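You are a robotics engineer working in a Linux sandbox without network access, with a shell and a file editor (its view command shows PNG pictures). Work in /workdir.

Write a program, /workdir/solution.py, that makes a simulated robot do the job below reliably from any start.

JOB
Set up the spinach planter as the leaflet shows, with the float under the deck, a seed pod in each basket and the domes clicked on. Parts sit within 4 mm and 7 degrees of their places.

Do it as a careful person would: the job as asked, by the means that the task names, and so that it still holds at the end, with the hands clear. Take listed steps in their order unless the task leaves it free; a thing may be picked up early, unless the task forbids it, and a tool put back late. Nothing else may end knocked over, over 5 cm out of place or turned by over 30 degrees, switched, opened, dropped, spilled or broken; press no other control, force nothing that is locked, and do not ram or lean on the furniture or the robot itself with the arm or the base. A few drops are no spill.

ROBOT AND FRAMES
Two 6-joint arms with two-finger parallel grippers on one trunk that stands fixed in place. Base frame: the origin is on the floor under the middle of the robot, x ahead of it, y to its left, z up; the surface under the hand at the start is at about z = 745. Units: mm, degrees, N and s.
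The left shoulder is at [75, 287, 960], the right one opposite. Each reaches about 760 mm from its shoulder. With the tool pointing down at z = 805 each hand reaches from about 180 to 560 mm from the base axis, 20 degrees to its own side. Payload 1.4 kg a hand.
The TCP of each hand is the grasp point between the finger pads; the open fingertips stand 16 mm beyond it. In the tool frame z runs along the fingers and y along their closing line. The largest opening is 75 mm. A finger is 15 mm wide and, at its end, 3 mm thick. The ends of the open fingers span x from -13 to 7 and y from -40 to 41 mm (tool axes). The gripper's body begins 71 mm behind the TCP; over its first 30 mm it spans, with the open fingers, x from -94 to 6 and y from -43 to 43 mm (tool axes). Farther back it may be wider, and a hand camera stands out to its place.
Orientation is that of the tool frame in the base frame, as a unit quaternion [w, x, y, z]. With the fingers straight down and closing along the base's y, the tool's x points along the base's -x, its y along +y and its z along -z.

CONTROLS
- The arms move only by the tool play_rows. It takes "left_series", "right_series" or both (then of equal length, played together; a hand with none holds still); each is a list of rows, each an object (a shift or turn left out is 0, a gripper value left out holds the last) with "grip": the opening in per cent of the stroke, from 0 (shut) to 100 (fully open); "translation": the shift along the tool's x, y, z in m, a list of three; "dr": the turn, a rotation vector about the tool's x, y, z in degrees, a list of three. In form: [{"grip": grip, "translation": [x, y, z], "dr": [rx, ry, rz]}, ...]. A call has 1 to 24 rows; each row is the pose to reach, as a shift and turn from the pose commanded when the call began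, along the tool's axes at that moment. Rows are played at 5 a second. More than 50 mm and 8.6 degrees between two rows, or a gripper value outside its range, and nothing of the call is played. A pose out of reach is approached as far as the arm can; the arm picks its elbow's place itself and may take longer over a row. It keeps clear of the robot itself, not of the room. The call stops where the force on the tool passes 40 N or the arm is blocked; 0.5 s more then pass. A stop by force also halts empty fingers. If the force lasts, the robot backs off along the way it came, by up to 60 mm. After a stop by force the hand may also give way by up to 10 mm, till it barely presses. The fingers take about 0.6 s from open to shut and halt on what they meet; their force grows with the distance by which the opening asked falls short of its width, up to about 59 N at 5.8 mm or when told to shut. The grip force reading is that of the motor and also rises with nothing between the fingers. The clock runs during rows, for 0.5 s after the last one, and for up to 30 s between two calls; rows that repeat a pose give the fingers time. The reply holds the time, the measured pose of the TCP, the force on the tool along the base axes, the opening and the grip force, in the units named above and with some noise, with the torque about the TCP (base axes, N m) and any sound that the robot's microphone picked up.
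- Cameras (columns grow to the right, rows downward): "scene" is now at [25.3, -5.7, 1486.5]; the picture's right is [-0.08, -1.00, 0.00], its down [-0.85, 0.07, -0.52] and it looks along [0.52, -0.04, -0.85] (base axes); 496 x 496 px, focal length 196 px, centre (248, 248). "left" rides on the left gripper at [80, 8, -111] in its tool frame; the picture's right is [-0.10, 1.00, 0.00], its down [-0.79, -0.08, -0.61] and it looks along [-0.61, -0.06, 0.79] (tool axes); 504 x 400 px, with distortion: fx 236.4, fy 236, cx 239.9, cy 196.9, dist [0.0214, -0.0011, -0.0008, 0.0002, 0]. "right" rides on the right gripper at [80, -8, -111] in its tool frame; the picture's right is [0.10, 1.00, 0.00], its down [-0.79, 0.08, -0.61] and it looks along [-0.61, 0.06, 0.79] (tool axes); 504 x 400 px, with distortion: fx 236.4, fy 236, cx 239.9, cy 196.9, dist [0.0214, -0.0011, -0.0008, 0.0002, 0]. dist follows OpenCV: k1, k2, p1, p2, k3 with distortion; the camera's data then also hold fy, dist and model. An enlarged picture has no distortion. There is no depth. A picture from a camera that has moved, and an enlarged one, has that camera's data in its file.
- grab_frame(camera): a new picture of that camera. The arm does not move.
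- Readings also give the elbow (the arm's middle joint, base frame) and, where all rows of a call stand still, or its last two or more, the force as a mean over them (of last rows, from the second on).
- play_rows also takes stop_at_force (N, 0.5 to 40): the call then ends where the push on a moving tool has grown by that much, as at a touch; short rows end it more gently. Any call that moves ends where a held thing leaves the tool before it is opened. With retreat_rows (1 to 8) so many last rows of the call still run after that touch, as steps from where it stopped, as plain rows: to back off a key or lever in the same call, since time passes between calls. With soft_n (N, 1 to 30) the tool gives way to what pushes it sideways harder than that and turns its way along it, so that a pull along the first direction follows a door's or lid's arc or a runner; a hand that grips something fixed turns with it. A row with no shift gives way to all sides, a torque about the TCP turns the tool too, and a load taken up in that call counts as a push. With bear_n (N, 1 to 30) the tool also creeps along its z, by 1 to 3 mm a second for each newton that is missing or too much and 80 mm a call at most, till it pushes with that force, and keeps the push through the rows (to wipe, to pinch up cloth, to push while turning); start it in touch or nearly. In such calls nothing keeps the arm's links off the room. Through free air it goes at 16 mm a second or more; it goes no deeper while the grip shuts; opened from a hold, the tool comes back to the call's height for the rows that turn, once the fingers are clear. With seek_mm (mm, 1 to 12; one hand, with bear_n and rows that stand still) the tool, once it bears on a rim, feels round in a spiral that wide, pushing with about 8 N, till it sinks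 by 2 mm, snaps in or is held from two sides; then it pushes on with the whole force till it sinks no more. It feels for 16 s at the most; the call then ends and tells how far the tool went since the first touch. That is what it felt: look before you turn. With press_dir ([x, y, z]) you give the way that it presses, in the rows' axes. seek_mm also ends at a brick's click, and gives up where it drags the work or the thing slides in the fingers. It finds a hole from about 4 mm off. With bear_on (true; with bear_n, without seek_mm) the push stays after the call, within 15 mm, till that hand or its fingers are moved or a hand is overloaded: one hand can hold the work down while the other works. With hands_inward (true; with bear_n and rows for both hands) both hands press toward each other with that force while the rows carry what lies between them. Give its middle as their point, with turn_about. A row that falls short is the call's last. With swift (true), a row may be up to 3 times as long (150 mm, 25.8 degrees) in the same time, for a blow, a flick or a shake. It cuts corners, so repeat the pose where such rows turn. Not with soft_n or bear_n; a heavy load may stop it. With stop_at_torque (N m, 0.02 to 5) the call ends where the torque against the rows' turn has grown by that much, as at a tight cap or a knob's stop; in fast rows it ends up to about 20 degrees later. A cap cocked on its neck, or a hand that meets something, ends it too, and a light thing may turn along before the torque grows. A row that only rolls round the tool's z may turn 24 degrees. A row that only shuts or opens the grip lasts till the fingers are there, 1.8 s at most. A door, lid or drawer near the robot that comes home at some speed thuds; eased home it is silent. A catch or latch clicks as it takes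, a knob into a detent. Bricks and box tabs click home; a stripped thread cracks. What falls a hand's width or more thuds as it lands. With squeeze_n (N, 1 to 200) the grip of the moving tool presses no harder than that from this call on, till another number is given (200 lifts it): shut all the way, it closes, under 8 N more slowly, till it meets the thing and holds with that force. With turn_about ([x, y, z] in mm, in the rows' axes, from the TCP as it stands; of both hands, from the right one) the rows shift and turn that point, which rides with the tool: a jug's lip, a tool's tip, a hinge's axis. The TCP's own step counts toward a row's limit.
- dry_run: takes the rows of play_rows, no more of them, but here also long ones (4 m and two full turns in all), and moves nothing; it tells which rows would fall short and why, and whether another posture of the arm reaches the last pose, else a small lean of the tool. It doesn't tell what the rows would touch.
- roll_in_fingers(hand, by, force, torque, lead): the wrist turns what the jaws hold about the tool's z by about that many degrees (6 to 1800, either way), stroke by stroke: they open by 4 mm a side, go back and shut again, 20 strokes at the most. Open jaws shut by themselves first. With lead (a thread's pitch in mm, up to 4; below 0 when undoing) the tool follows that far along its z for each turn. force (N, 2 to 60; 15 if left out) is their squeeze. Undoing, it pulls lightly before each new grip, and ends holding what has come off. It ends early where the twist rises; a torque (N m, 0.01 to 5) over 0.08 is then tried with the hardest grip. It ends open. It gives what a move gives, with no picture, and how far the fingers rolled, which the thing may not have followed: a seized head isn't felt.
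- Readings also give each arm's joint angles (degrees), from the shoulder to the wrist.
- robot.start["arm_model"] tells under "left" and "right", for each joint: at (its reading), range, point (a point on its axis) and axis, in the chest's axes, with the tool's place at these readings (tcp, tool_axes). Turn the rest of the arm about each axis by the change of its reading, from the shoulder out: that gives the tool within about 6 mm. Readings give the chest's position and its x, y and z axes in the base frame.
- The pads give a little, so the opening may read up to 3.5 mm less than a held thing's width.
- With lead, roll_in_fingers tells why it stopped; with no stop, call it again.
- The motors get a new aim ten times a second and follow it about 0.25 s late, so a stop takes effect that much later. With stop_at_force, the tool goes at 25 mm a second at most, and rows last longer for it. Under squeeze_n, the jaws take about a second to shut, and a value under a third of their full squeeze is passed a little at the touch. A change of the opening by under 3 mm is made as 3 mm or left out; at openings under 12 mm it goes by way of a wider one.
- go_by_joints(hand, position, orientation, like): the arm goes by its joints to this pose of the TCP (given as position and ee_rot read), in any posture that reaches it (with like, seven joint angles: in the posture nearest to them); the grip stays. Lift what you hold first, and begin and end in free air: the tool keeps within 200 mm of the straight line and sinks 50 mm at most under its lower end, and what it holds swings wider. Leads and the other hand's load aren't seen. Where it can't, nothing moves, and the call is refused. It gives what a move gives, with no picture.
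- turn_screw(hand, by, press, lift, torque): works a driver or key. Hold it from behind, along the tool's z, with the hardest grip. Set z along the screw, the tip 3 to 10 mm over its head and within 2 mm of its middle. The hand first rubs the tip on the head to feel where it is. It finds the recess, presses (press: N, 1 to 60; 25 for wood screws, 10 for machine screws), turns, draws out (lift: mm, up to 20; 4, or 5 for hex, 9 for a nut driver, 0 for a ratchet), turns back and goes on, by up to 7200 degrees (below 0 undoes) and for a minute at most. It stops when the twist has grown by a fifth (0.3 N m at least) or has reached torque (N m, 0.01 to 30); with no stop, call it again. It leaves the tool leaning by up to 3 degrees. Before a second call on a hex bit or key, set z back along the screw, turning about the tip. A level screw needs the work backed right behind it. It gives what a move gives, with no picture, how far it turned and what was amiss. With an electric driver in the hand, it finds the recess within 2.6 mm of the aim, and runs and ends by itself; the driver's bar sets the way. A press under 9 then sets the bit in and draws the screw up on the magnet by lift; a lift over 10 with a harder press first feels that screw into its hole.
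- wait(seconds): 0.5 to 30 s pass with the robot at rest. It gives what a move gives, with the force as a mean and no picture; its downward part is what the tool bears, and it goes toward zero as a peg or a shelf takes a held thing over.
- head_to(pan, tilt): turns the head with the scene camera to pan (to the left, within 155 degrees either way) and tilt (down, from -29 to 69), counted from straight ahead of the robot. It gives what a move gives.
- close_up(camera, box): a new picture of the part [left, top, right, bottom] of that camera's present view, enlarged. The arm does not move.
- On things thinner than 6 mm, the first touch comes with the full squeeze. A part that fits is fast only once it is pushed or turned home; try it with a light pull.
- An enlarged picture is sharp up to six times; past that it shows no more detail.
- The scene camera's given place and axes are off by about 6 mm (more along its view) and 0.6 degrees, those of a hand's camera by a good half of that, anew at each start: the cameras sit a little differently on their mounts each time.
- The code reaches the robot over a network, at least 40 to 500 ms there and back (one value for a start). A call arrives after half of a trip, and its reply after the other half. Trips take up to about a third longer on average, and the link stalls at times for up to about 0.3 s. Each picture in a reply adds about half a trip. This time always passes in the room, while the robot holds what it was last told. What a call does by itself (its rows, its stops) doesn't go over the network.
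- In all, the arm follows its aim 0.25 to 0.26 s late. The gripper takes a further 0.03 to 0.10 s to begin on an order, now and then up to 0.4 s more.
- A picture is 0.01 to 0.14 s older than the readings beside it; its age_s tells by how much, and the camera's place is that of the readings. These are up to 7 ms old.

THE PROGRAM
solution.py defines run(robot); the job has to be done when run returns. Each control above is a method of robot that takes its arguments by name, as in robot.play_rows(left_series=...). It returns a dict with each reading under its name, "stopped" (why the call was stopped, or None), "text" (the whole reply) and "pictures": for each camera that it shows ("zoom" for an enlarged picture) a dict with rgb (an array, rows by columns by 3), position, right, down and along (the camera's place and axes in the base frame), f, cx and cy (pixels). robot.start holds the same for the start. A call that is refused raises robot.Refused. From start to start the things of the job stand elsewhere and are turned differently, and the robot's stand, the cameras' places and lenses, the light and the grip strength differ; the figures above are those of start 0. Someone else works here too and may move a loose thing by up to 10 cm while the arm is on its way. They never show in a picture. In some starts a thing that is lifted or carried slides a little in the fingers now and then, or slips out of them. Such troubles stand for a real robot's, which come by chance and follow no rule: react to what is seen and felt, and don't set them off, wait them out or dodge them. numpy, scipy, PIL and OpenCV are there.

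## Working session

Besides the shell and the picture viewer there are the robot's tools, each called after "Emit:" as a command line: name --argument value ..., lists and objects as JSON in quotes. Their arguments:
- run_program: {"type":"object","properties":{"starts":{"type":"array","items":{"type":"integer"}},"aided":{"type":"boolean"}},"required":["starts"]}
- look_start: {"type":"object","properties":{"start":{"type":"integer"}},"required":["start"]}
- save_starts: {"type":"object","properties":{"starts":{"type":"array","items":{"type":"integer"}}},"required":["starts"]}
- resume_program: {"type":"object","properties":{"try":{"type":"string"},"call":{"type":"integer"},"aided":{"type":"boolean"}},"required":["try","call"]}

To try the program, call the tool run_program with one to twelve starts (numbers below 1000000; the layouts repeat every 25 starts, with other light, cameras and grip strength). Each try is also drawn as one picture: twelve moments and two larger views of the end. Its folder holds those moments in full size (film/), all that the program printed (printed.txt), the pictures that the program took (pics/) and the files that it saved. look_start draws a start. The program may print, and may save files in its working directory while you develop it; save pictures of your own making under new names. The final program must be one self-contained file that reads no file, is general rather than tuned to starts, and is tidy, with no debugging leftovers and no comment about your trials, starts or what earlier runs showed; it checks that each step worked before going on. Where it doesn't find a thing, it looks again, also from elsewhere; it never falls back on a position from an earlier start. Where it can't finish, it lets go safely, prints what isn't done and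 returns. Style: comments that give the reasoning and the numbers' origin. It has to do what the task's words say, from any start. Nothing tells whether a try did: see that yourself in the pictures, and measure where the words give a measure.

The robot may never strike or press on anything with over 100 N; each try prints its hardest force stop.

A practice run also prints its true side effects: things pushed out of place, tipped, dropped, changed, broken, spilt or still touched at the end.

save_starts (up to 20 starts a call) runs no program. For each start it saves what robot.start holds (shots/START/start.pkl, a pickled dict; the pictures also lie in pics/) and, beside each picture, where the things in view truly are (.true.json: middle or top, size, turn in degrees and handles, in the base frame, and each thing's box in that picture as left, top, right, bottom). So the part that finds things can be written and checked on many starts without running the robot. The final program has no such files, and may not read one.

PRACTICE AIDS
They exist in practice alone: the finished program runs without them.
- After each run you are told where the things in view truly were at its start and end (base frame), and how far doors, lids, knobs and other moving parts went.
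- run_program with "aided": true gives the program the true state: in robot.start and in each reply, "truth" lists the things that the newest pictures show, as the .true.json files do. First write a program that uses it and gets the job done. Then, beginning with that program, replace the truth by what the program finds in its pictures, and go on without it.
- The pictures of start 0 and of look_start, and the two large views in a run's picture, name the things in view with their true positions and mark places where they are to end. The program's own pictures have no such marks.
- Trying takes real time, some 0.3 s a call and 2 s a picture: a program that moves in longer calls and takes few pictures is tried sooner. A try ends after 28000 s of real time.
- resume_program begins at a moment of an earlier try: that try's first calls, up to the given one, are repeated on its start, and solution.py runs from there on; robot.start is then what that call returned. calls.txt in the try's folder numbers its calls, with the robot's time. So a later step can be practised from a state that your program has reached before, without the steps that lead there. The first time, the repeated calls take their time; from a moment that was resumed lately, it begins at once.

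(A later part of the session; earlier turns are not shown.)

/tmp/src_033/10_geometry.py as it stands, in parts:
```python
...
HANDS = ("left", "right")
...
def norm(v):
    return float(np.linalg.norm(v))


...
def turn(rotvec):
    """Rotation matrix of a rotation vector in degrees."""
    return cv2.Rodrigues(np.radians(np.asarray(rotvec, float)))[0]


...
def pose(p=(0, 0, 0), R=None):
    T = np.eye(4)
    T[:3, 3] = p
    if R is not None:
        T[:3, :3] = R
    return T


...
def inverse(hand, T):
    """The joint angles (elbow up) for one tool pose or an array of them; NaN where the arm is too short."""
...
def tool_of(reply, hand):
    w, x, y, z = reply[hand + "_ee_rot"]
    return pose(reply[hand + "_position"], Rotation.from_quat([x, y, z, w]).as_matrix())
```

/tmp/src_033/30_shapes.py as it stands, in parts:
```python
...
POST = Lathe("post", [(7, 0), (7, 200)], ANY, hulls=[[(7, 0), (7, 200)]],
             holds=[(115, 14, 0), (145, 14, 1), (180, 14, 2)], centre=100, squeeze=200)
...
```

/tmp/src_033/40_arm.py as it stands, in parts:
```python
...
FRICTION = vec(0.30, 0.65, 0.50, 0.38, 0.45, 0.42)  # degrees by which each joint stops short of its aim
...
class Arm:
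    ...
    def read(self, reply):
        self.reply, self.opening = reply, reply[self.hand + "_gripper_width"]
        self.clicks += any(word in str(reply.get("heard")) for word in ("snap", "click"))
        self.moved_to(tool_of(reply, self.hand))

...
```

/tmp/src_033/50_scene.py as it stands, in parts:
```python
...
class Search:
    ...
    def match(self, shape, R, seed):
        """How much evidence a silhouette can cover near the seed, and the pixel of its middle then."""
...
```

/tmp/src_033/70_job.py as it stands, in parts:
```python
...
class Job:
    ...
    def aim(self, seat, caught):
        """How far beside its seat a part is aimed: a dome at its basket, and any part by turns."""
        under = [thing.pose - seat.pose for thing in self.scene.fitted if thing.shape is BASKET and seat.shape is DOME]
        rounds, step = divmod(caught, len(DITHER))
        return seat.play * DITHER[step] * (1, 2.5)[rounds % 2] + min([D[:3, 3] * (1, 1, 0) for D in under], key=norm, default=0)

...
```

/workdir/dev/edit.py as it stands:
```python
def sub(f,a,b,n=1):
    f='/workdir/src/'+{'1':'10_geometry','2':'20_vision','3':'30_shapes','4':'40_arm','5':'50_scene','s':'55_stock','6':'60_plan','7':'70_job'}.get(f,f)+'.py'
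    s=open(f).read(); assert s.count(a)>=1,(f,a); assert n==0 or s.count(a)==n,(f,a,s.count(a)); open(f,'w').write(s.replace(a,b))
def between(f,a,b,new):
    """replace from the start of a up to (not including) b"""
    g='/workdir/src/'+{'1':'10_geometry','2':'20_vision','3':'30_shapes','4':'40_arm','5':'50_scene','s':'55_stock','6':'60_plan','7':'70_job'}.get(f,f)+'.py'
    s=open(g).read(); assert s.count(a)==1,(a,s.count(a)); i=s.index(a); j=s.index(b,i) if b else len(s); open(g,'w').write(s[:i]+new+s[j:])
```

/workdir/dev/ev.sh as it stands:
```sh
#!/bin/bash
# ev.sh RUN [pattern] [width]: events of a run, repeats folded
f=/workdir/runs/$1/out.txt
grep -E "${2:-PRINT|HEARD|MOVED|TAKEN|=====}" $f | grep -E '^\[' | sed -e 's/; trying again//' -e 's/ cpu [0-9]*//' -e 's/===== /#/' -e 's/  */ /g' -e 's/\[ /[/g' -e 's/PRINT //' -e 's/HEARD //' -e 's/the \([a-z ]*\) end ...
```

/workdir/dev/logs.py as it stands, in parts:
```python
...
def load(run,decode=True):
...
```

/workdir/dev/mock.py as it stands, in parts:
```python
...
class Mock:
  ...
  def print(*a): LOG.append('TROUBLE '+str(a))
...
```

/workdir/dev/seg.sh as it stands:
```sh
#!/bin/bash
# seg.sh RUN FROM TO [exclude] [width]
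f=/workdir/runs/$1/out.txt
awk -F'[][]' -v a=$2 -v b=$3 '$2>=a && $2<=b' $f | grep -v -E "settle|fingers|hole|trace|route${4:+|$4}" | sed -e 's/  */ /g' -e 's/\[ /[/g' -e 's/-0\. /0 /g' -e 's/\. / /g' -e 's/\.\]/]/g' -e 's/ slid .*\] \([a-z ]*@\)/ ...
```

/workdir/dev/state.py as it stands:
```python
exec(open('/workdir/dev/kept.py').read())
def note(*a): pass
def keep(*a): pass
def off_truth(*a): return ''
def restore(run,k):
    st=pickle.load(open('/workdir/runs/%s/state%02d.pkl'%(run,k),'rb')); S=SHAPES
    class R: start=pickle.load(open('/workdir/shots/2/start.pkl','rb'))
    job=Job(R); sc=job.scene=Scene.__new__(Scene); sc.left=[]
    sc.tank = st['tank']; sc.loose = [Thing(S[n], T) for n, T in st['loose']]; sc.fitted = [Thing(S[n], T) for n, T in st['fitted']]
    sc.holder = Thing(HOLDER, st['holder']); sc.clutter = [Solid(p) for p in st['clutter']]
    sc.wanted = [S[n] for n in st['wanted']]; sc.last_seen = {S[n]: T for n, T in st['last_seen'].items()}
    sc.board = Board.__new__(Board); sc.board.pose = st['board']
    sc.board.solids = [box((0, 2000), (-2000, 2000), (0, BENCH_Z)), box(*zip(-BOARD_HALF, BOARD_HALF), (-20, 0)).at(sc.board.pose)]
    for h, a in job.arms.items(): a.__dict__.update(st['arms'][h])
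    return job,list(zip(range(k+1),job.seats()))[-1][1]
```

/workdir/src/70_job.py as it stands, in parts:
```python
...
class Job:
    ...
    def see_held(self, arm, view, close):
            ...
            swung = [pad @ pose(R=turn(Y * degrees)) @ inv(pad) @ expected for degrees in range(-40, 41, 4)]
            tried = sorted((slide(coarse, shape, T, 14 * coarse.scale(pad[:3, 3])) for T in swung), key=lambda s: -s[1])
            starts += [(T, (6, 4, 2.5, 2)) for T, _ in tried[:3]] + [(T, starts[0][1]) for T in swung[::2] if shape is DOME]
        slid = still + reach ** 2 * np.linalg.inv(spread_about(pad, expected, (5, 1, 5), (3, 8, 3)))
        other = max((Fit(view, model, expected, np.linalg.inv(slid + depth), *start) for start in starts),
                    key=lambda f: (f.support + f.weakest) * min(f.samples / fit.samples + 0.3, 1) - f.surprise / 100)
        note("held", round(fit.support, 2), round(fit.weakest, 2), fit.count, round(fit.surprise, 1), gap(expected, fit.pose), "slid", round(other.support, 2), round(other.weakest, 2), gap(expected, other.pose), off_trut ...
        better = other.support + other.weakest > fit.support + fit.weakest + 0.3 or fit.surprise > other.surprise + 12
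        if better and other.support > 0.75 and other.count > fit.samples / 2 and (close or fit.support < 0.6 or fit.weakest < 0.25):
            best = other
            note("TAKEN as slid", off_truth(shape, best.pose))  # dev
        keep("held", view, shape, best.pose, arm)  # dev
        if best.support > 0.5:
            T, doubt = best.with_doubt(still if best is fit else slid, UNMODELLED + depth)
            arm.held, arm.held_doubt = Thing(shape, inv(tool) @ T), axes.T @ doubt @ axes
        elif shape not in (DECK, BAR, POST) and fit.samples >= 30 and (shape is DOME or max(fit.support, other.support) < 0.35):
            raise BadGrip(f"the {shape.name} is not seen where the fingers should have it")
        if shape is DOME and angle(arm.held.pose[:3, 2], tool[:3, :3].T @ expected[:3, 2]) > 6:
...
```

View /tmp/a.png

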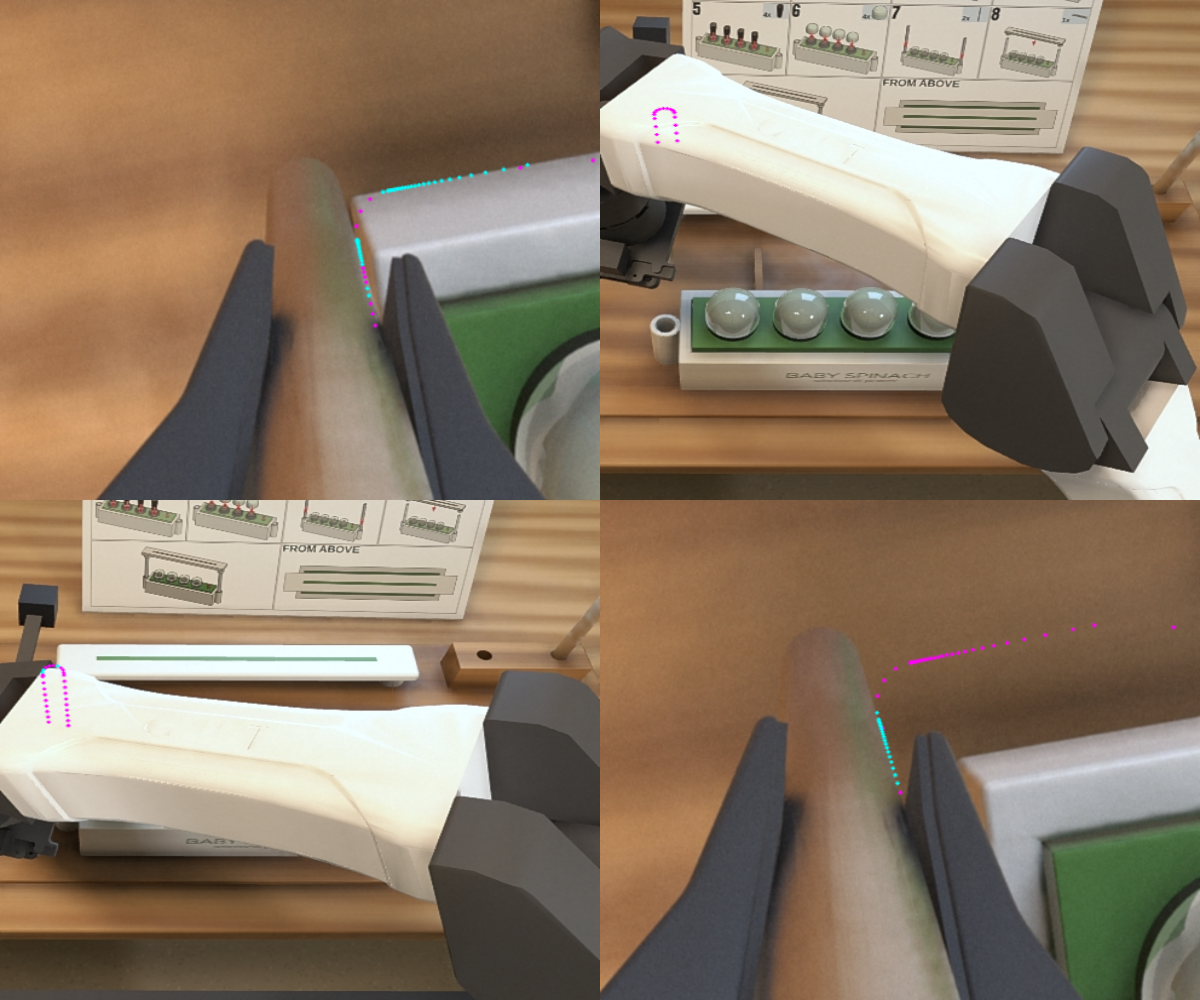

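```bash
cd /workdir; sed -n '/^class Trace/,/^def slide/p' src/20_vision.py | head -150; grep -h -B1 "TAKEN as slid post" runs/0{24,25,26,27,28,29,32,33}_*/out.txt | sed -e 's/  */ /g' -e 's/\[ /[/g' | cut -c1-230; grep -h "SLIDE post" runs/0{24,25,32,33}_*/out.txt | wc -l
```

```text
class Trace:
    """The edges of a shape at pose T that a view can show."""

    def __init__(self, view, shape, T):
        rows = shape.outline(apply(inv(T), view.eye))
        world = apply(T, rows[:, :3])
        local = apply(inv(view.pose), world)
        keep = view.within(view.lens(local)) & (local[:, 2] > 20)
        for solid in view.blockers:
            keep &= ~solid.hides(view.eye, world)
        for solid in view.fingers:
            keep &= ~solid.hides(view.eye, 3 * world - 2 * view.eye)
        rows, local = rows[keep], local[keep]
        R = view.pose[:3, :3].T @ T[:3, :3]
        self.view, self.points, self.tones, self.weights = view, rows[:, :3], rows[:, 9:12], rows[:, 12]
        self.pixels = view.lens(local)
        along = view.lens(local + 0.5 * rows[:, 3:6] @ R.T) - self.pixels
        along /= np.maximum(np.linalg.norm(along, axis=1, keepdims=True), 1e-9)
        across = np.column_stack([-along[:, 1], along[:, 0]])
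        out = view.lens(local + 0.5 * rows[:, 6:9] @ R.T) - self.pixels
        self.along, self.normals = along, across * np.sign((across * out).sum(1, keepdims=True) + 1e-12)

    def score(self, shifts, width=1.5):
        """The edges' mean contrast (-1 to 1) when the trace is moved by each of these pixel shifts."""
        at = self.pixels[:, None] + shifts
        off = width * self.normals[:, None]
        s = np.tanh(strength(self.tones, self.view.colours(at - off), self.view.colours(at + off)) / 0.4)
        return (self.weights @ (s * self.view.within(at, 1))) / max(self.weights.sum(), 1e-9)

    def search(self, reach):
        """For each edge sample, the offset to the best step along its normal and whether there is one."""
        s = np.arange(-reach - 2.5, reach + 2.6, 0.5)
        at = self.pixels[:, None] + s[:, None] * self.normals[:, None]
        rgb = sum(self.view.colours(at + k * self.along[:, None]) for k in (-1.0, 0.0, 1.0)) / 3
        inner, outer, s = rgb[:, :-5], rgb[:, 5:], (s[:-5] + s[5:]) / 2
        steps = strength(self.tones, inner, outer)
        peak = np.zeros_like(steps, bool)
        peak[:, 2:-2] = (steps[:, 2:-2] >= steps[:, 1:-3]) & (steps[:, 2:-2] > steps[:, 3:-1])
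        merit = peak * np.sqrt(np.maximum(steps, 0)) * np.exp(-0.5 * (s / (reach + 1)) ** 2)
        best = np.clip(merit.argmax(1), 2, len(s) - 3)
        i = np.arange(len(best))
        # The log tone picks the step; the plain colours place it, as blur mixes them evenly.
        change = ((inner - outer) * (inner - outer)[i, best][:, None]).sum(-1)
        near = best[:, None] + np.arange(-1, 2)
        top = near[i, change[i[:, None], near].argmax(1)]
        a, b, c = change[i, top - 1], change[i, top], change[i, top + 1]
        offset = s[top] + 0.5 * np.clip(0.5 * (c - a) / np.maximum(2 * b - a - c, 1e-6), -1, 1)
        return offset, (merit[i, best] > 0) & (steps[i, best] > 0.07)


def spread(mm, degrees):
    """The information matrix of a pose known to these standard deviations (numbers or triples)."""
    return np.diag(1 / np.r_[np.broadcast_to(mm, 3), np.broadcast_to(degrees, 3)].astype(float) ** 2)


def spread_about(pivot, T, mm, degrees):
    """The same for pose T, where the deviations are those of the frame `pivot` along its own axes."""
    A = np.kron(np.eye(2), pivot[:3, :3].T)
    A[:3, 3:] = pivot[:3, :3].T @ np.radians(np.cross(np.eye(3), pivot[:3, 3] - T[:3, 3])).T
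    return A.T @ spread(mm, degrees) @ A


class Fit:
    """The pose of a shape that best explains the edges in a view, near an expected pose.

    prior is the information matrix of `expected`. After the fit, `seen` is the information that
    the picture alone gave, `count` how many of the `samples` of edges in view were found, `support`
    their share, `weakest` that share for the worst direction (a long part that was moved lengthwise
    keeps its long edges), and `surprise` the squared distance from what was expected, in deviations.
    """

    def __init__(self, view, shape, expected, prior, start=None, reaches=(6, 4, 2.5, 2)):
        self.pose = T = expected if start is None else start
        view = view.coarse(T[:3, 3], shape.grain)
        self.expected, self.prior, self.seen = expected, prior, np.zeros((6, 6))
        self.samples = self.count = self.support = self.weakest = self.surprise = 0
        # A seventh unknown widens the whole outline, as glare or an error of 0.1 mm in a size would.
        held = np.pad(prior, (0, 1))
        held[6, 6] = 1 / (0.3 ** 2 + (0.1 * view.scale(T[:3, 3])) ** 2)
        for reach in reaches:
            trace = Trace(view, shape, T)
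            if len(trace.points) < 6:
                return
            offset, found = trace.search(reach)
            arm = trace.points @ T[:3, :3].T
            J = ((view.project(T[:3, 3] + arm + 0.05 * np.eye(3)[:, None]) - trace.pixels) * trace.normals).sum(-1).T / 0.05
            J = np.column_stack([J, np.radians(np.cross(arm, J)), np.ones(len(J))])
            # Neighbouring samples err alike, so they count as 40 independent ones at most.
            weight = found * trace.weights * min(1.0, 40 / max(found @ trace.weights, 1)) / (0.3 + 0.1 * reach) ** 2
            step, pull = np.zeros(7), np.r_[gap(T, expected), 0]
            for width in (reach, reach / 2, reach / 3, reach / 3):
                w = weight / (1 + ((offset - J @ step) / width) ** 2) ** 2
                H = J.T @ (J * w[:, None])
                step = np.linalg.solve(H + held, J.T @ (w * offset) + held @ pull)
            T = nudged(T, step[:6])
        good = found & (abs(offset - J @ step) < 1.0)
        self.pose, self.count, self.support = T, int(good.sum()), float(trace.weights @ good / trace.weights.sum())
        self.samples, self.seen = len(good), H[:6, :6] - np.outer(H[6, :6], H[6, :6]) / (H + held)[6, 6]
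        self.surprise = float((step - pull) @ held @ (step - pull))
        some, every = (J.T @ (J * w[:, None]) + held for w in (good * trace.weights, trace.weights))
        self.weakest = min(float(eigh(some, every, eigvals_only=True)[0]), self.support)

    def with_doubt(self, before, error):
        """The pose and its covariance, if the expected pose has the covariance `before` and what the
        picture tells has a further error of this covariance."""
        share = np.linalg.inv(np.eye(6) + self.seen @ error)
        doubt = np.linalg.inv(np.linalg.inv(before) + share @ self.seen)
        return nudged(self.expected, doubt @ share @ (self.prior + self.seen) @ gap(self.expected, self.pose)), doubt


def depth_doubt(view, point, share=0.008):
    """The covariance of a pose's distance from the eye: that is judged from size, to about 0.8 per cent."""
    ray = np.r_[share * (point - view.eye), 0, 0, 0]
    return np.outer(ray, ray)


def slide(view, shape, T, radius, step=1.5):
[664] held 0.9 0.2 18 0.8 [1.6 -0.2 0.1 -0.3 -0.7 -0. ] slid 0.95 0.5 [1.7 -0.1 0.7 -0.2 -0.8 -0. ] post@[411. -284. 949.] t0 ERR [-0.1 -0.9 0.3] t0
[664] TAKEN as slid post@[411. -284. 950.] t0 ERR [-0.2 -0.9 1. ] t0
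--
[586] held 0.83 0.49 19 1.6 [0.3 -1.4 0.1 -0.4 0. -0. ] slid 0.93 0.81 [3.3 5.1 -2.6 4.6 -2.4 1. ] post@[469. -296. 949.] t1
[586] TAKEN as slid post@[468. -298. 946.] t5
--
[561] held 0.67 0.32 20 2.7 [1.3 -0.7 0.3 -0.1 -0.3 -0.1] slid 0.87 0.76 [3.3 4.1 -0.4 3.7 -1.9 1.2] post@[471. -300. 947.] t0 ERR [-0.9 -1.4 1.3] t1
[561] TAKEN as slid post@[471. -302. 946.] t4 ERR [-1.7 -3.3 0.4] t1
--
[572] held 0.86 0.3 24 2.5 [1.7 0.5 0.2 0.3 -0.4 0. ] slid 0.89 0.66 [-0.2 -2.9 -2.8 -2.1 1. -0.2] post@[419. 235. 943.] t1 ERR [2.2 0.2 2.2] t2
[572] TAKEN as slid post@[419. 235. 940.] t3 ERR [2.6 0.9 -1. ] t2
--
[612] held 0.72 0.1 21 0.6 [0.9 -0.9 1.2 -0.2 -0.3 0. ] slid 0.93 0.53 [1.2 -0.9 -6.1 -0.3 -0.5 -0. ] post@[425. -142. 949.] t0 ERR [-0.7 1.2 0.6] t0
[612] TAKEN as slid post@[425. -142. 941.] t1 ERR [-0.7 1.3 -6.7] t0
--
[564] held 0.71 0.33 15 2.5 [-0.7 0.9 0.5 -0. -0. 0. ] slid 0.91 0.62 [-8.4 -14.8 5.7 -3.1 8.3 -15.4] post@[431. 38. 946.] t1 ERR [-1. 1.6 2. ] t1
[564] TAKEN as slid post@[438. 25. 950.] t10 ERR [6.4 -11. 5.9] t1
--
[583] held 0.7 0.03 21 0.2 [-0.1 0.7 -0.1 0.3 0.1 -0. ] slid 0.88 0.83 [2.7 6.4 -1.7 3.6 -1.6 0.1] post@[415. 238. 948.] t0 ERR [0.2 -0.9 -2. ] t1
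[583] TAKEN as slid post@[415. 238. 946.] t3 ERR [0.2 -1. -3.8] t1
6
```

```bash
cd /workdir; cat > /tmp/t4.py <<'EOF'
import re,glob,numpy as np
rows=[]
for f in sorted(glob.glob('/workdir/runs/0[23]*/out.txt')):
    if int(f.split('/')[-2][:3])<22: continue
    for l in open(f):
        m=re.match(r'\[(\d+)\] held ([\d.]+) ([-\d.]+) (\d+) ([\d.]+) \[(.*?)\] slid ([\d.]+) ([-\d.]+) \[(.*?)\] post@\[.*?\] t(\d+) ERR \[(.*?)\] t(\d+)',l)
        if m: rows.append((f.split('/')[-2],int(m[1]),float(m[2]),float(m[3]),int(m[4]),float(m[7]),float(m[8]),np.array(m[11].split(),float),int(m[10]),int(m[12])))
print(len(rows)); s=np.array([r[2] for r in rows]); print(np.percentile(s,[0,5,10,25,50]))
e=np.array([np.linalg.norm(r[7]) for r in rows]); print(np.percentile(e,[50,75,90,95,100]))
for r,x in zip(rows,e):
    if x>4.5 or r[2]<0.66 or abs(r[8]-r[9])>2: print(r)
EOF
python3 /tmp/t4.py; grep -H "SLIDE post" runs/0{22,23,24,25,32,33}_*/out.txt | cut -c6-120; grep -c "held unseen.*post" runs/03[23]*/out.txt | grep -v ":0"
```

```text
86
[0.     0.0975 0.505  0.6925 0.83  ]
[ 2.19429633  3.02241319  4.2092812   5.45246081 17.2307864 ]
('022_start11', 898, 0.54, 0.38, 7, 0.59, 0.0, array([-4.1,  2.1,  1.5]), 2, 2)
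('022_start11', 910, 0.0, 0.0, 0, 0.5, 0.01, array([-4.7, -0.6, -0.4]), 0, 3)
('022_start11', 926, 0.0, 0.0, 0, 0.38, 0.01, array([-4.8, -0.3, -0.5]), 0, 3)
('022_start11', 937, 0.0, 0.0, 0, 0.38, 0.01, array([-5.5, -0.2, -1.3]), 0, 3)
('022_start11', 949, 0.0, 0.0, 0, 0.33, 0.0, array([-5.5,  0. , -2.5]), 0, 3)
('022_start11', 963, 0.0, 0.0, 0, 0.46, 0.03, array([-5. , -0.1, -3.2]), 0, 3)
('023_start11', 810, 0.57, 0.41, 13, 0.52, 0.31, array([ 0.9, -0.9,  0.8]), 1, 1)
('023_start3', 661, 0.58, 0.45, 18, 0.68, 0.32, array([-1.1,  0.7, -3.7]), 1, 0)
('024_start25', 532, 0.58, 0.2, 21, 0.62, 0.46, array([ 0.7, -0.9,  3.6]), 1, 1)
('024_start29', 698, 0.54, 0.23, 13, 0.56, 0.12, array([ 1.6,  3.1, -1.3]), 1, 0)
('025_start53', 596, 0.6, 0.09, 18, 0.77, 0.09, array([-0.6,  1.3,  1.6]), 1, 1)
('032_start31', 547, 0.65, 0.38, 22, 0.8, 0.48, array([-1.2, -2.5,  0.3]), 1, 1)
('033_start42', 581, 0.39, 0.01, 20, 0.43, 0.01, array([  7.5, -14.1,   4.1]), 0, 9)
('033_start42', 605, 0.39, 0.01, 20, 0.4, 0.0, array([  7.5, -15.2,   3.1]), 1, 8)
('033_start52', 649, 0.39, 0.25, 9, 0.45, 0.29, array([-1.4,  1.8,  0. ]), 1, 0)
('033_start58', 569, 0.47, 0.03, 8, 0.47, 0.0, array([-0.5, -0.2, -0.2]), 0, 0)
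('033_start60', 772, 0.59, 0.34, 17, 0.68, 0.41, array([-0.3,  0.6,  0.7]), 1, 1)
022_start11/out.txt:[977] SLIDE post [-1.7  1.6  4.4] [320.0, 29.0, 965.0] 3
022_start11/out.txt:[981] SLIDE post [ 4.2 -2.4  0.7] [227.0, -505.0, 1025.0] 25
024_start34/out.txt:[663] SLIDE post [3.6 4.8 1.1] [414.0, -293.0, 949.0] 0
025_start54/out.txt:[565] SLIDE post [-4.6 -2.1 -0.9] [333.0, 68.0, 978.0] 1
033_start60/out.txt:[800] SLIDE post [-0.7  1.9  4.1] [76.0, -514.0, 1018.0] 40
033_start60/out.txt:[802] SLIDE post [-0.3 -0.5 -5.5] [519.0, -142.0, 1010.0] 14
033_start60/out.txt:[834] SLIDE post [ 0.  -0.5 -5.7] [522.0, -140.0, 1012.0] 14
033_start60/out.txt:[866] SLIDE post [-0.3  0.3 -5.1] [523.0, -142.0, 1010.0] 14
```

```bash
cd /workdir; cat > /tmp/e.py <<'EOF'
exec(open('/workdir/dev/edit.py').read())
sub('2','(local[:, 2] > 20)','(local[:, 2] > 50)')
sub('7','''        if better and other.support > 0.75 and other.count > fit.samples / 2 and (close or fit.support < 0.6 or fit.weakest < 0.25):
''','''        # A post mirrors the wood, so that even its true pose fits only fairly.
        doubtful = fit.support < 0.4 if shape is POST else close or fit.support < 0.6 or fit.weakest < 0.25
        if better and doubtful and other.support > 0.75 and other.count > fit.samples / 2:
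''')
EOF
python3 /tmp/e.py; dev/ev.sh 033_start60 "PRINT|=====" 60; dev/seg.sh 033_start60 765 905 "survey|seated|again" 150 | head -50;  grep -E "^\[(78[0-9]|79[0-9])\] settle" runs/033_start60/out.txt | sed -e 's/  */ /g' | cut -c1-200 | head -14
```

```text
[84] #1 deck | [96] left arm: the part slipped out of the fingers | [384] #10 dome | [426] the dome does not come into line | [670] #13 dome | [688] the dome is not seen where the fingers should have it | [756] #14 post | [797] the post does not come into line | [950] #16 light bar | [986] The planter is set up. | 
[765] close 0.83 0.74 30 0.2 [0 0.1 0 0.1 0.1 0 ] post@[566 -305 857] t0 ERR [-2.7 0 -0.3] t0
[766] reach [0 -0.4 -1.7 0.1 0.4 -0.1]
[768] grip [-0.2 -3.3 -2.1 0 0.4 -0.1] width 12.8 14
[772] held 0.59 0.34 17 2.3 [-0.8 -0.5 0 0 0 0.1] post@[360 178 946] t1 ERR [-0.3 0.6 0.7] t1
[773] place q [48 45 53 47 -43 -46] (2.0000000000000284, 30)
[776] bearings 0.71 0.63 5 [0 0 0 0 0 0] post@[364 177 927] t1 ERR [0.8 -0.9 0 ] t1
[783] lined [3.8 -4.6] 0.2
[790] lined [5 -5.5] 0.3
[797] lined [4.8 -4.9] 0.2
[800] SLIDE post [-0.7 1.9 4.1] [76.0, -514.0, 1018.0] 40
[802] SLIDE post [-0.3 -0.5 -5.5] [519.0, -142.0, 1010.0] 14
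[804] held 0.69 0.63 18 0.7 [-0.4 -0.2 0 0 0 0 ] post@[364 178 941] t1 ERR [-0.6 -0.5 1.2] t1
[805] place q [48 46 53 47 -43 -46] (2.000000000000014, 30)
[808] bearings 0.62 0.54 5 [0 0 0 0 0 0] post@[364 178 928] t1 ERR [-0.5 -0.6 0.1] t1
[815] lined [2.1 -2.3] 0.1
[822] lined [2.7 -3.7] 0.1
[829] lined [4.5 -5.1] 0.2
[834] SLIDE post [0 -0.5 -5.7] [522.0, -140.0, 1012.0] 14
[836] held 0.69 0.68 18 0.1 [-0.1 0 0 0 0 0 ] post@[366 177 942] t1 ERR [-0.8 0.8 1.3] t1
[837] place q [48 46 52 48 -43 -46] (2.0, 30)
[840] bearings 0 0 0 [0 0 0 0 0 0] post@[365 178 930] t1 ERR [-1.5 0.9 1.3] t1
[847] lined [2.1 -4.9] 0.2
[854] lined [3.1 -3.9] 0.1
[861] lined [4.5 -6.2] 0.2
[866] SLIDE post [-0.3 0.3 -5.1] [523.0, -142.0, 1010.0] 14
[868] held 0.73 0.69 19 0.1 [-0.1 -0.1 -0.1 0 0 0 ] post@[366 177 943] t1 ERR [-1 0.8 1.2] t1
[869] place q [48 46 52 48 -43 -46] (1.9999999999999716, 30)
[872] bearings 0.57 0.54 4 [0 0 0 0 0 0] post@[365 177 928] t1 ERR [-0.9 0.2 1 ] t1
[879] lined [4.7 -4.7] 0.2
[886] lined [4 -1.4] 0.1
[893] lined [2.7 -4.5] 0.2
[894] lower [3.4 2.2] [-4.0, -2.9, -0.7] post@[363 178 923] t0 ERR [-2.6 0 -0.8] t0
[895] lower [2.9 3.8] [-0.3, -0.7, 1.1] post@[363 179 917] t1 ERR [-2.1 -0.1 -1.2] t0
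[896] lower [3.1 1.1] [0.7, -0.3, 1.3] post@[364 179 880] t0 ERR [-2 -0.5 -0.9] t0
[902] ===== 15 post cpu 117
[780] settle [ 0.1 1.5 3.6 -0. -0.2 1. ] [ 0. 0. -0.5 0. 0. 0.8] [ 0. 0.2 -0.2 0.5 -0.1 0.3]
[781] settle [ 2.5 2.8 5.1 0.3 -0.8 1.1] [ 0. 0. -0.7 0. 0. 0. ] [ 0. -0. -0. 0.1 -0. -0. ]
[782] settle [ 2.7 3. 4.6 0.3 -0.8 1.1] [ 0. 0. -0.7 0. 0. 0. ] [ 0. -0.1 0.3 -0.2 0.2 0.1]
[784] settle [ 2.1 3.2 4.6 0.3 -0.7 1.2] [ 0. 0. -0.8 0. 0. 0.3] [ 0. -0. 0. 0. -0.1 0.2]
[785] settle [ 2.9 3.3 4.6 0.3 -0.9 1.3] [ 0. 0. -0.8 0. 0. 0. ] [-0. -0. -0. -0.2 -0. -0. ]
[786] settle [ 2.4 2.5 4. 0.2 -0.8 1.3] [ 0. 0. -0.6 0. 0. 0. ] [ 0. -0.1 0.2 -0.2 0.1 0.1]
[787] settle [ 2.1 2.7 4.1 0.2 -0.7 1.4] [ 0. 0. -0.6 0. 0. 0. ] [ 0. 0.1 -0. 0.3 0.1 -0.1]
[788] settle [ 2.9 4.3 5.4 0.5 -0.9 1.4] [ 0. 0. -0.9 0. 0. 0. ] [ 0. -0.1 0.2 -0.3 -0.1 -0. ]
[789] settle [ 3.2 3.7 5.2 0.3 -0.9 1.3] [ 0. 0. -0.9 0. 0. 0. ] [-0. 0. -0. 0. 0.1 0. ]
[791] settle [ 2.9 4. 5.5 0.4 -0.9 1.4] [ 0. 0. -0.9 0. 0. 0. ] [ 0. 0.1 -0.2 0.3 0. -0.1]
[792] settle [ 2.9 4.5 5.5 0.5 -0.9 1.3] [ 0. 0. -1. 0. 0. 0.3] [-0. 0.1 -0.1 -0.1 -0.2 0.1]
[793] settle [ 2.6 3.7 5.1 0.4 -1. 1.3] [ 0. 0. -0.8 0. 0. 0. ] [ 0. -0.2 0.3 -0.3 0. 0.1]
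[794] settle [ 2.5 3.5 5. 0.3 -0.9 1.4] [ 0. 0. -0.8 0. 0. 0. ] [ 0. -0. 0.1 -0. 0. 0. ]
[795] settle [ 2.5 3.6 5. 0.3 -0.9 1.4] [ 0. 0. -0.8 0. 0. 0. ] [ 0. -0. 0. -0. 0. 0.]
```

```bash
cd /workdir; cat > /tmp/t5.py <<'EOF'
exec(open('/workdir/dev/state.py').read())
import sys
np.set_printoptions(precision=2,suppress=True,linewidth=200)
def series(run):
    L=load(run,False); aim={h:tool_of(L[0][2],h) for h in HANDS}; out=[]; prev={h:inverse(h,aim[h]) for h in HANDS}
    for n,(name,k,r) in enumerate(L):
        if 'refused' in r: continue
        if name=='go_by_joints':
            w,x,y,z=k['orientation']; aim[k['hand']]=pose(k['position'],Rotation.from_quat([x,y,z,w]).as_matrix())
        if name=='play_rows':
            for h in HANDS:
                if h+'_series' in k:
                    row=k[h+'_series'][-1]; aim[h]=aim[h]@pose(np.array(row.get('translation',(0,0,0)))*1000,turn(row.get('dr',(0,0,0))))
                    q=inverse(h,tool_of(r,h))
                    if r['stopped']: aim[h]=tool_of(r,h)
                    out.append((n,h,q,inverse(h,aim[h])-q,q-prev[h],r[h+'_force'],r[h+'_gripper_width'])); prev[h]=q
    return out
if __name__=='__main__':
    S=series('033_start60')
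    for s in S:
        if 773<=s[0]<=790: print(s[0],s[2][:3],s[3],s[4][:4],s[5])
    for run in ('033_start60','033_start59','033_start58','033_start57','033_start55'):
        S=series(run)
        for h in HANDS:
            E=np.array([s[3] for s in S if s[1]==h]); print(run,h,np.percentile(E,5,0),np.percentile(E,95,0))
EOF
python3 /tmp/t5.py
```

```text
774 [47.75 45.26 53.47] [ 0.62  1.27 -2.33  0.38  0.64  0.07] [-0.07  0.28 -0.71 -0.19] [-2.5, -3.1, -1.5]
775 [47.68 45.41 57.34] [ 0.66  0.72 -0.53 -0.74  0.53  0.78] [-0.06  0.14  3.87 -3.26] [2.6, 2.0, 0.9]
777 [47.75 45.24 57.88] [ 0.53 -0.52 -1.06 -0.54  0.4   1.01] [ 0.07 -0.17  0.54 -1.03] [0.1, 0.9, 0.1]
778 [47.78 44.93 57.95] [ 0.5  -0.22 -1.51  0.06  0.3   0.34] [ 0.03 -0.31  0.07 -0.44] [4.1, 4.3, 0.8]
779 [47.82 44.65 58.87] [ 0.47  0.06 -1.42  0.14  0.09  0.47] [ 0.04 -0.28  0.92 -1.14] [4.3, 3.0, 0.7]
780 [47.82 44.87 58.67] [ 0.46 -0.15 -0.81 -0.32  0.23  0.87] [ 0.    0.22 -0.19  0.46] [-1.7, -1.8, -0.5]
781 [47.79 44.83 58.62] [ 0.5  -0.11 -1.17 -0.43  0.25  0.45] [-0.03 -0.04 -0.05  0.11] [1.1, 0.2, -1.0]
782 [47.81 44.68 58.88] [ 0.48  0.03 -1.64 -0.13  0.07  0.3 ] [ 0.02 -0.14  0.25 -0.25] [-2.0, -2.2, -2.1]
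784 [47.79 44.68 58.89] [ 0.5   0.03 -1.29 -0.18  0.15  0.53] [-0.02 -0.    0.01  0.05] [2.5, 0.9, 0.6]
785 [47.68 44.65 58.88] [ 0.6   0.06 -1.45 -0.01  0.18  0.43] [-0.11 -0.02 -0.01 -0.16] [4.6, 4.5, 0.9]
786 [47.71 44.56 59.06] [ 0.57  0.15 -1.62  0.14  0.07  0.32] [ 0.03 -0.09  0.18 -0.16] [1.7, 1.5, -1.7]
787 [47.8  44.66 59.03] [ 0.49  0.05 -1.1  -0.2   0.01  0.41] [ 0.08  0.1  -0.03  0.35] [2.2, 2.2, -0.1]
788 [47.77 44.55 59.27] [ 0.51  0.16 -1.83  0.06  0.16  0.42] [-0.02 -0.11  0.24 -0.27] [1.8, 0.8, -0.6]
789 [47.66 44.58 59.26] [ 0.62  0.14 -1.38  0.05  0.08  0.39] [-0.11  0.03 -0.01  0.01] [0.5, 2.4, -1.1]
033_start60 left [-0.35 -1.24 -0.93 -0.87 -0.55 -0.64] [0.44 1.18 1.06 0.62 0.7  0.59]
033_start60 right [-0.15 -1.09 -2.48 -0.8  -0.67 -0.22] [1.01 1.15 1.2  1.25 0.55 1.03]
033_start59 left [-0.44 -1.08 -1.4  -1.16 -0.65 -0.48] [0.35 1.27 1.64 0.77 0.4  0.58]
033_start59 right [-0.33 -1.26 -0.99 -0.94 -0.56 -0.42] [0.32 0.96 1.06 0.74 0.61 0.57]
033_start58 left [-0.35 -1.01 -0.88 -0.91 -0.5  -0.52] [0.42 0.89 1.1  0.65 0.49 0.47]
033_start58 right [-0.31 -1.13 -1.05 -0.92 -0.76 -0.62] [0.39 1.09 0.92 0.72 0.49 0.49]
033_start57 left [-0.26 -1.11 -1.2  -1.08 -0.62 -0.58] [0.5  1.12 0.75 0.76 0.72 0.51]
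033_start57 right [-0.37 -0.99 -1.11 -0.95 -0.6  -0.65] [0.4  1.08 0.72 0.65 0.68 0.61]
033_start55 left [-0.37 -1.04 -1.29 -1.03 -0.61 -0.62] [0.48 1.06 0.94 0.8  0.72 0.67]
033_start55 right [-0.46 -1.25 -0.58 -1.41 -0.54 -0.57] [0.39 0.88 1.81 0.37 0.57 0.66]
```

```bash
cd /workdir; cat > /tmp/t6.py <<'EOF'
src=open('/tmp/t5.py').read().split("if __name__")[0]; exec(src)
for run,h in (('033_start60','right'),('033_start55','right'),('033_start59','left')):
    S=[s for s in series(run) if s[1]==h and (abs(s[4])>1.5).sum()>=4]
    print(run,h)
    for a in range(0,len(S),12):
        part=S[a:a+12]; E=np.array([np.where(abs(s[4])>1.5,s[3]-np.sign(s[4])*FRICTION,np.nan) for s in part])
        print(part[0][0],part[-1][0],np.nanmedian(E,0))
EOF
python3 /tmp/t6.py 2>/dev/null
```

```text
033_start60 right
2 57 [-0.14 -0.02  0.04 -0.05 -0.03 -0.06]
65 399 [ 0.38 -0.13 -0.2   0.14 -0.02  0.29]
403 493 [ 0.26 -0.01 -0.29  0.43  0.04  0.12]
495 634 [ 0.46  0.02 -0.18  0.13 -0.06  0.24]
637 704 [ 0.54 -0.55  0.65 -0.07 -0.11  0.34]
714 800 [ 0.42 -0.38  0.23 -0.2  -0.    0.39]
802 900 [ 0.45 -0.7   0.34 -0.14 -0.1   0.55]
901 949 [ 0.41 -0.24  0.4  -0.33 -0.09  0.36]
033_start55 right
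2 50 [-0.09  0.13 -0.03 -0.22  0.03 -0.01]
59 150 [-0.09 -0.03 -0.02 -0.36 -0.01  0.1 ]
151 259 [-0.05  0.18 -0.04  0.09  0.12  0.  ]
260 498 [-0.16 -0.07  0.28 -0.26  0.02 -0.06]
519 583 [-0.09  0.11  0.15 -0.2   0.08  0.09]
589 640 [-0.   -0.12  0.35 -0.55  0.12 -0.13]
649 711 [-0.13 -0.2   0.65 -0.33 -0.06 -0.31]
714 772 [-0.05 -0.31  0.34 -0.4  -0.09  0.  ]
033_start59 left
1 28 [-0.01  0.04  0.06 -0.37 -0.06  0.11]
71 265 [-0.06  0.26 -0.52  0.25  0.03  0.07]
267 315 [-0.06  0.04 -0.38  0.16  0.05  0.11]
325 388 [-0.05  0.    0.01 -0.33  0.08  0.05]
395 461 [ 0.05 -0.28  0.14 -0.16 -0.07  0.1 ]
470 567 [-0.06 -0.04 -0.18  0.13 -0.17 -0.01]
572 613 [-0.14 -0.18  0.1  -0.06  0.05 -0.16]
```

```bash
cd /workdir; cat > /tmp/t6.py <<'EOF'
src=open('/tmp/t5.py').read().split("if __name__")[0]; exec(src)
S=series('033_start60'); L=load('033_start60',False)
std=set(L[2][2])
for s in S:
    if 44<=s[0]<=90 and s[1]=='right':
        name,k,r=L[s[0]]
        print(s[0],len(k['right_series']),[x for x in k if x!='right_series'],s[2].round(),s[3],np.sign(s[4].round(1)),r['stopped'],[ (x,r[x]) for x in r if x not in std])
EOF
python3 /tmp/t6.py 2>/dev/null | cut -c1-260
```

```text
45 9 [] [ 51. -17. 130.  27.   5. -44.] [ 0.41 -0.34  0.05  0.74  0.77  0.82] [ 1. -1.  1.  1.  1.  1.] None []
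47 24 [] [-26. -14. 113.  57.   3. -18.] [-0.66  0.17 -0.55  0.61 -0.58  0.19] [-1.  1. -1.  1. -1.  1.] None []
48 19 [] [-85. -12. 100.  80.  -0.   0.] [-0.33  0.63 -0.56  0.08 -0.38  0.34] [-1.  1. -1.  1. -1.  1.] None []
57 16 [] [-6. 39. 68. 72. -3. 82.] [ 0.03  0.84 -0.41 -0.17 -0.29  0.42] [ 1.  1. -1. -1. -1.  1.] None []
59 7 [] [-6. 40. 76. 64. -2. 83.] [ 0.1   1.11 -0.22  0.07  0.46  0.31] [-1.  1.  1. -1.  1.  1.] None []
61 7 [] [-6. 42. 79. 58. -2. 83.] [-0.11  0.93  0.43 -0.52  0.12 -0.58] [ 1.  1.  1. -1.  1.  0.] None []
62 1 [] [-6. 42. 79. 58. -2. 83.] [ 0.08  0.1  -0.08 -0.04  0.16  0.08] [-1. -1.  1.  0. -1. -1.] None []
63 1 ['squeeze_n'] [-6. 42. 79. 58. -2. 83.] [ 0.08  0.09 -0.09 -0.02  0.16  0.08] [0. 0. 0. 0. 0. 0.] None [('left_mean force', [0.18, 0.93, 0.73]), ('right_mean force', [1.82, -0.38, 0.07])]
64 5 [] [-6. 42. 76. 62. -2. 82.] [-0.32 -1.26 -0.12 -0.03 -0.31 -0.21] [-1. -1. -1.  1. -1. -1.] None []
65 12 [] [17. 29. 78. 72. -3. 75.] [ 0.23 -0.45  1.22 -1.17 -0.35 -0.32] [ 1. -1.  1.  1. -1. -1.] None []
68 5 [] [27. 24. 87. 69. -3. 70.] [-0.06 -1.11  0.69 -0.51  0.29 -0.56] [ 1. -1.  1. -1.  1. -1.] None []
69 5 [] [27. 24. 90. 65. -3. 70.] [-0.32  0.63  0.45 -0.37  0.19 -0.3 ] [-1.  1.  1. -1.  1. -1.] None []
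71 1 [] [27. 24. 90. 65. -3. 73.] [-0.3   0.29  0.5  -0.45  0.19  0.39] [0. 1. 0. 1. 0. 1.] None []
73 11 [] [27. 28. 98. 54. -3. 70.] [ 0.13  0.76  0.19 -0.36  0.28 -0.46] [ 1.  1.  1. -1. -1. -1.] None []
74 1 [] [27. 28. 98. 54. -2. 72.] [ 0.04  0.6   0.02 -0.15  0.15  0.48] [ 1.  0.  1. -1.  1.  1.] None []
75 1 [] [27. 27. 98. 54. -2. 72.] [ 0.08 -0.81 -0.02 -0.15 -0.3  -0.09] [ 0. -1.  0.  0. -1. -1.] None []
76 1 [] [28. 27. 98. 54. -2. 72.] [-0.   -0.88  0.18 -0.31  0.29  0.25] [ 1.  0. -1.  1.  1.  1.] None []
78 4 [] [27. 28. 99. 53. -2. 70.] [-0.5   0.63  0.39 -0.3  -0.73 -0.55] [-1.  1.  1. -1. -1. -1.] None []
79 3 [] [27. 29. 99. 52. -3. 70.] [-0.36  0.54  0.62 -0.43 -0.57 -0.4 ] [-1.  1.  1. -1. -1. -1.] None []
80 1 [] [27. 29. 99. 52. -3. 70.] [-0.04 -0.05  0.01  0.05 -0.   -0.04] [0. 1. 0. 0. 0. 0.] None []
81 2 [] [27. 29. 99. 52. -3. 70.] [-0.05 -0.04 -0.02  0.06 -0.   -0.05] [0. 0. 0. 0. 0. 0.] None [('left_mean force', [0.24, 0.83, 0.48]), ('right_mean force', [-0.12, 0.23, -0.07])]
82 8 [] [27. 25. 89. 66. -3. 70.] [-0.02 -0.82 -0.74  0.48  0.02  0.1 ] [ 0. -1. -1.  1.  0. -1.] None []
83 20 [] [-85. -12. 100.  80.   0.  -0.] [-0.1  -0.66  0.4   0.5   0.07 -0.23] [-1. -1.  1.  1.  1. -1.] None []
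```

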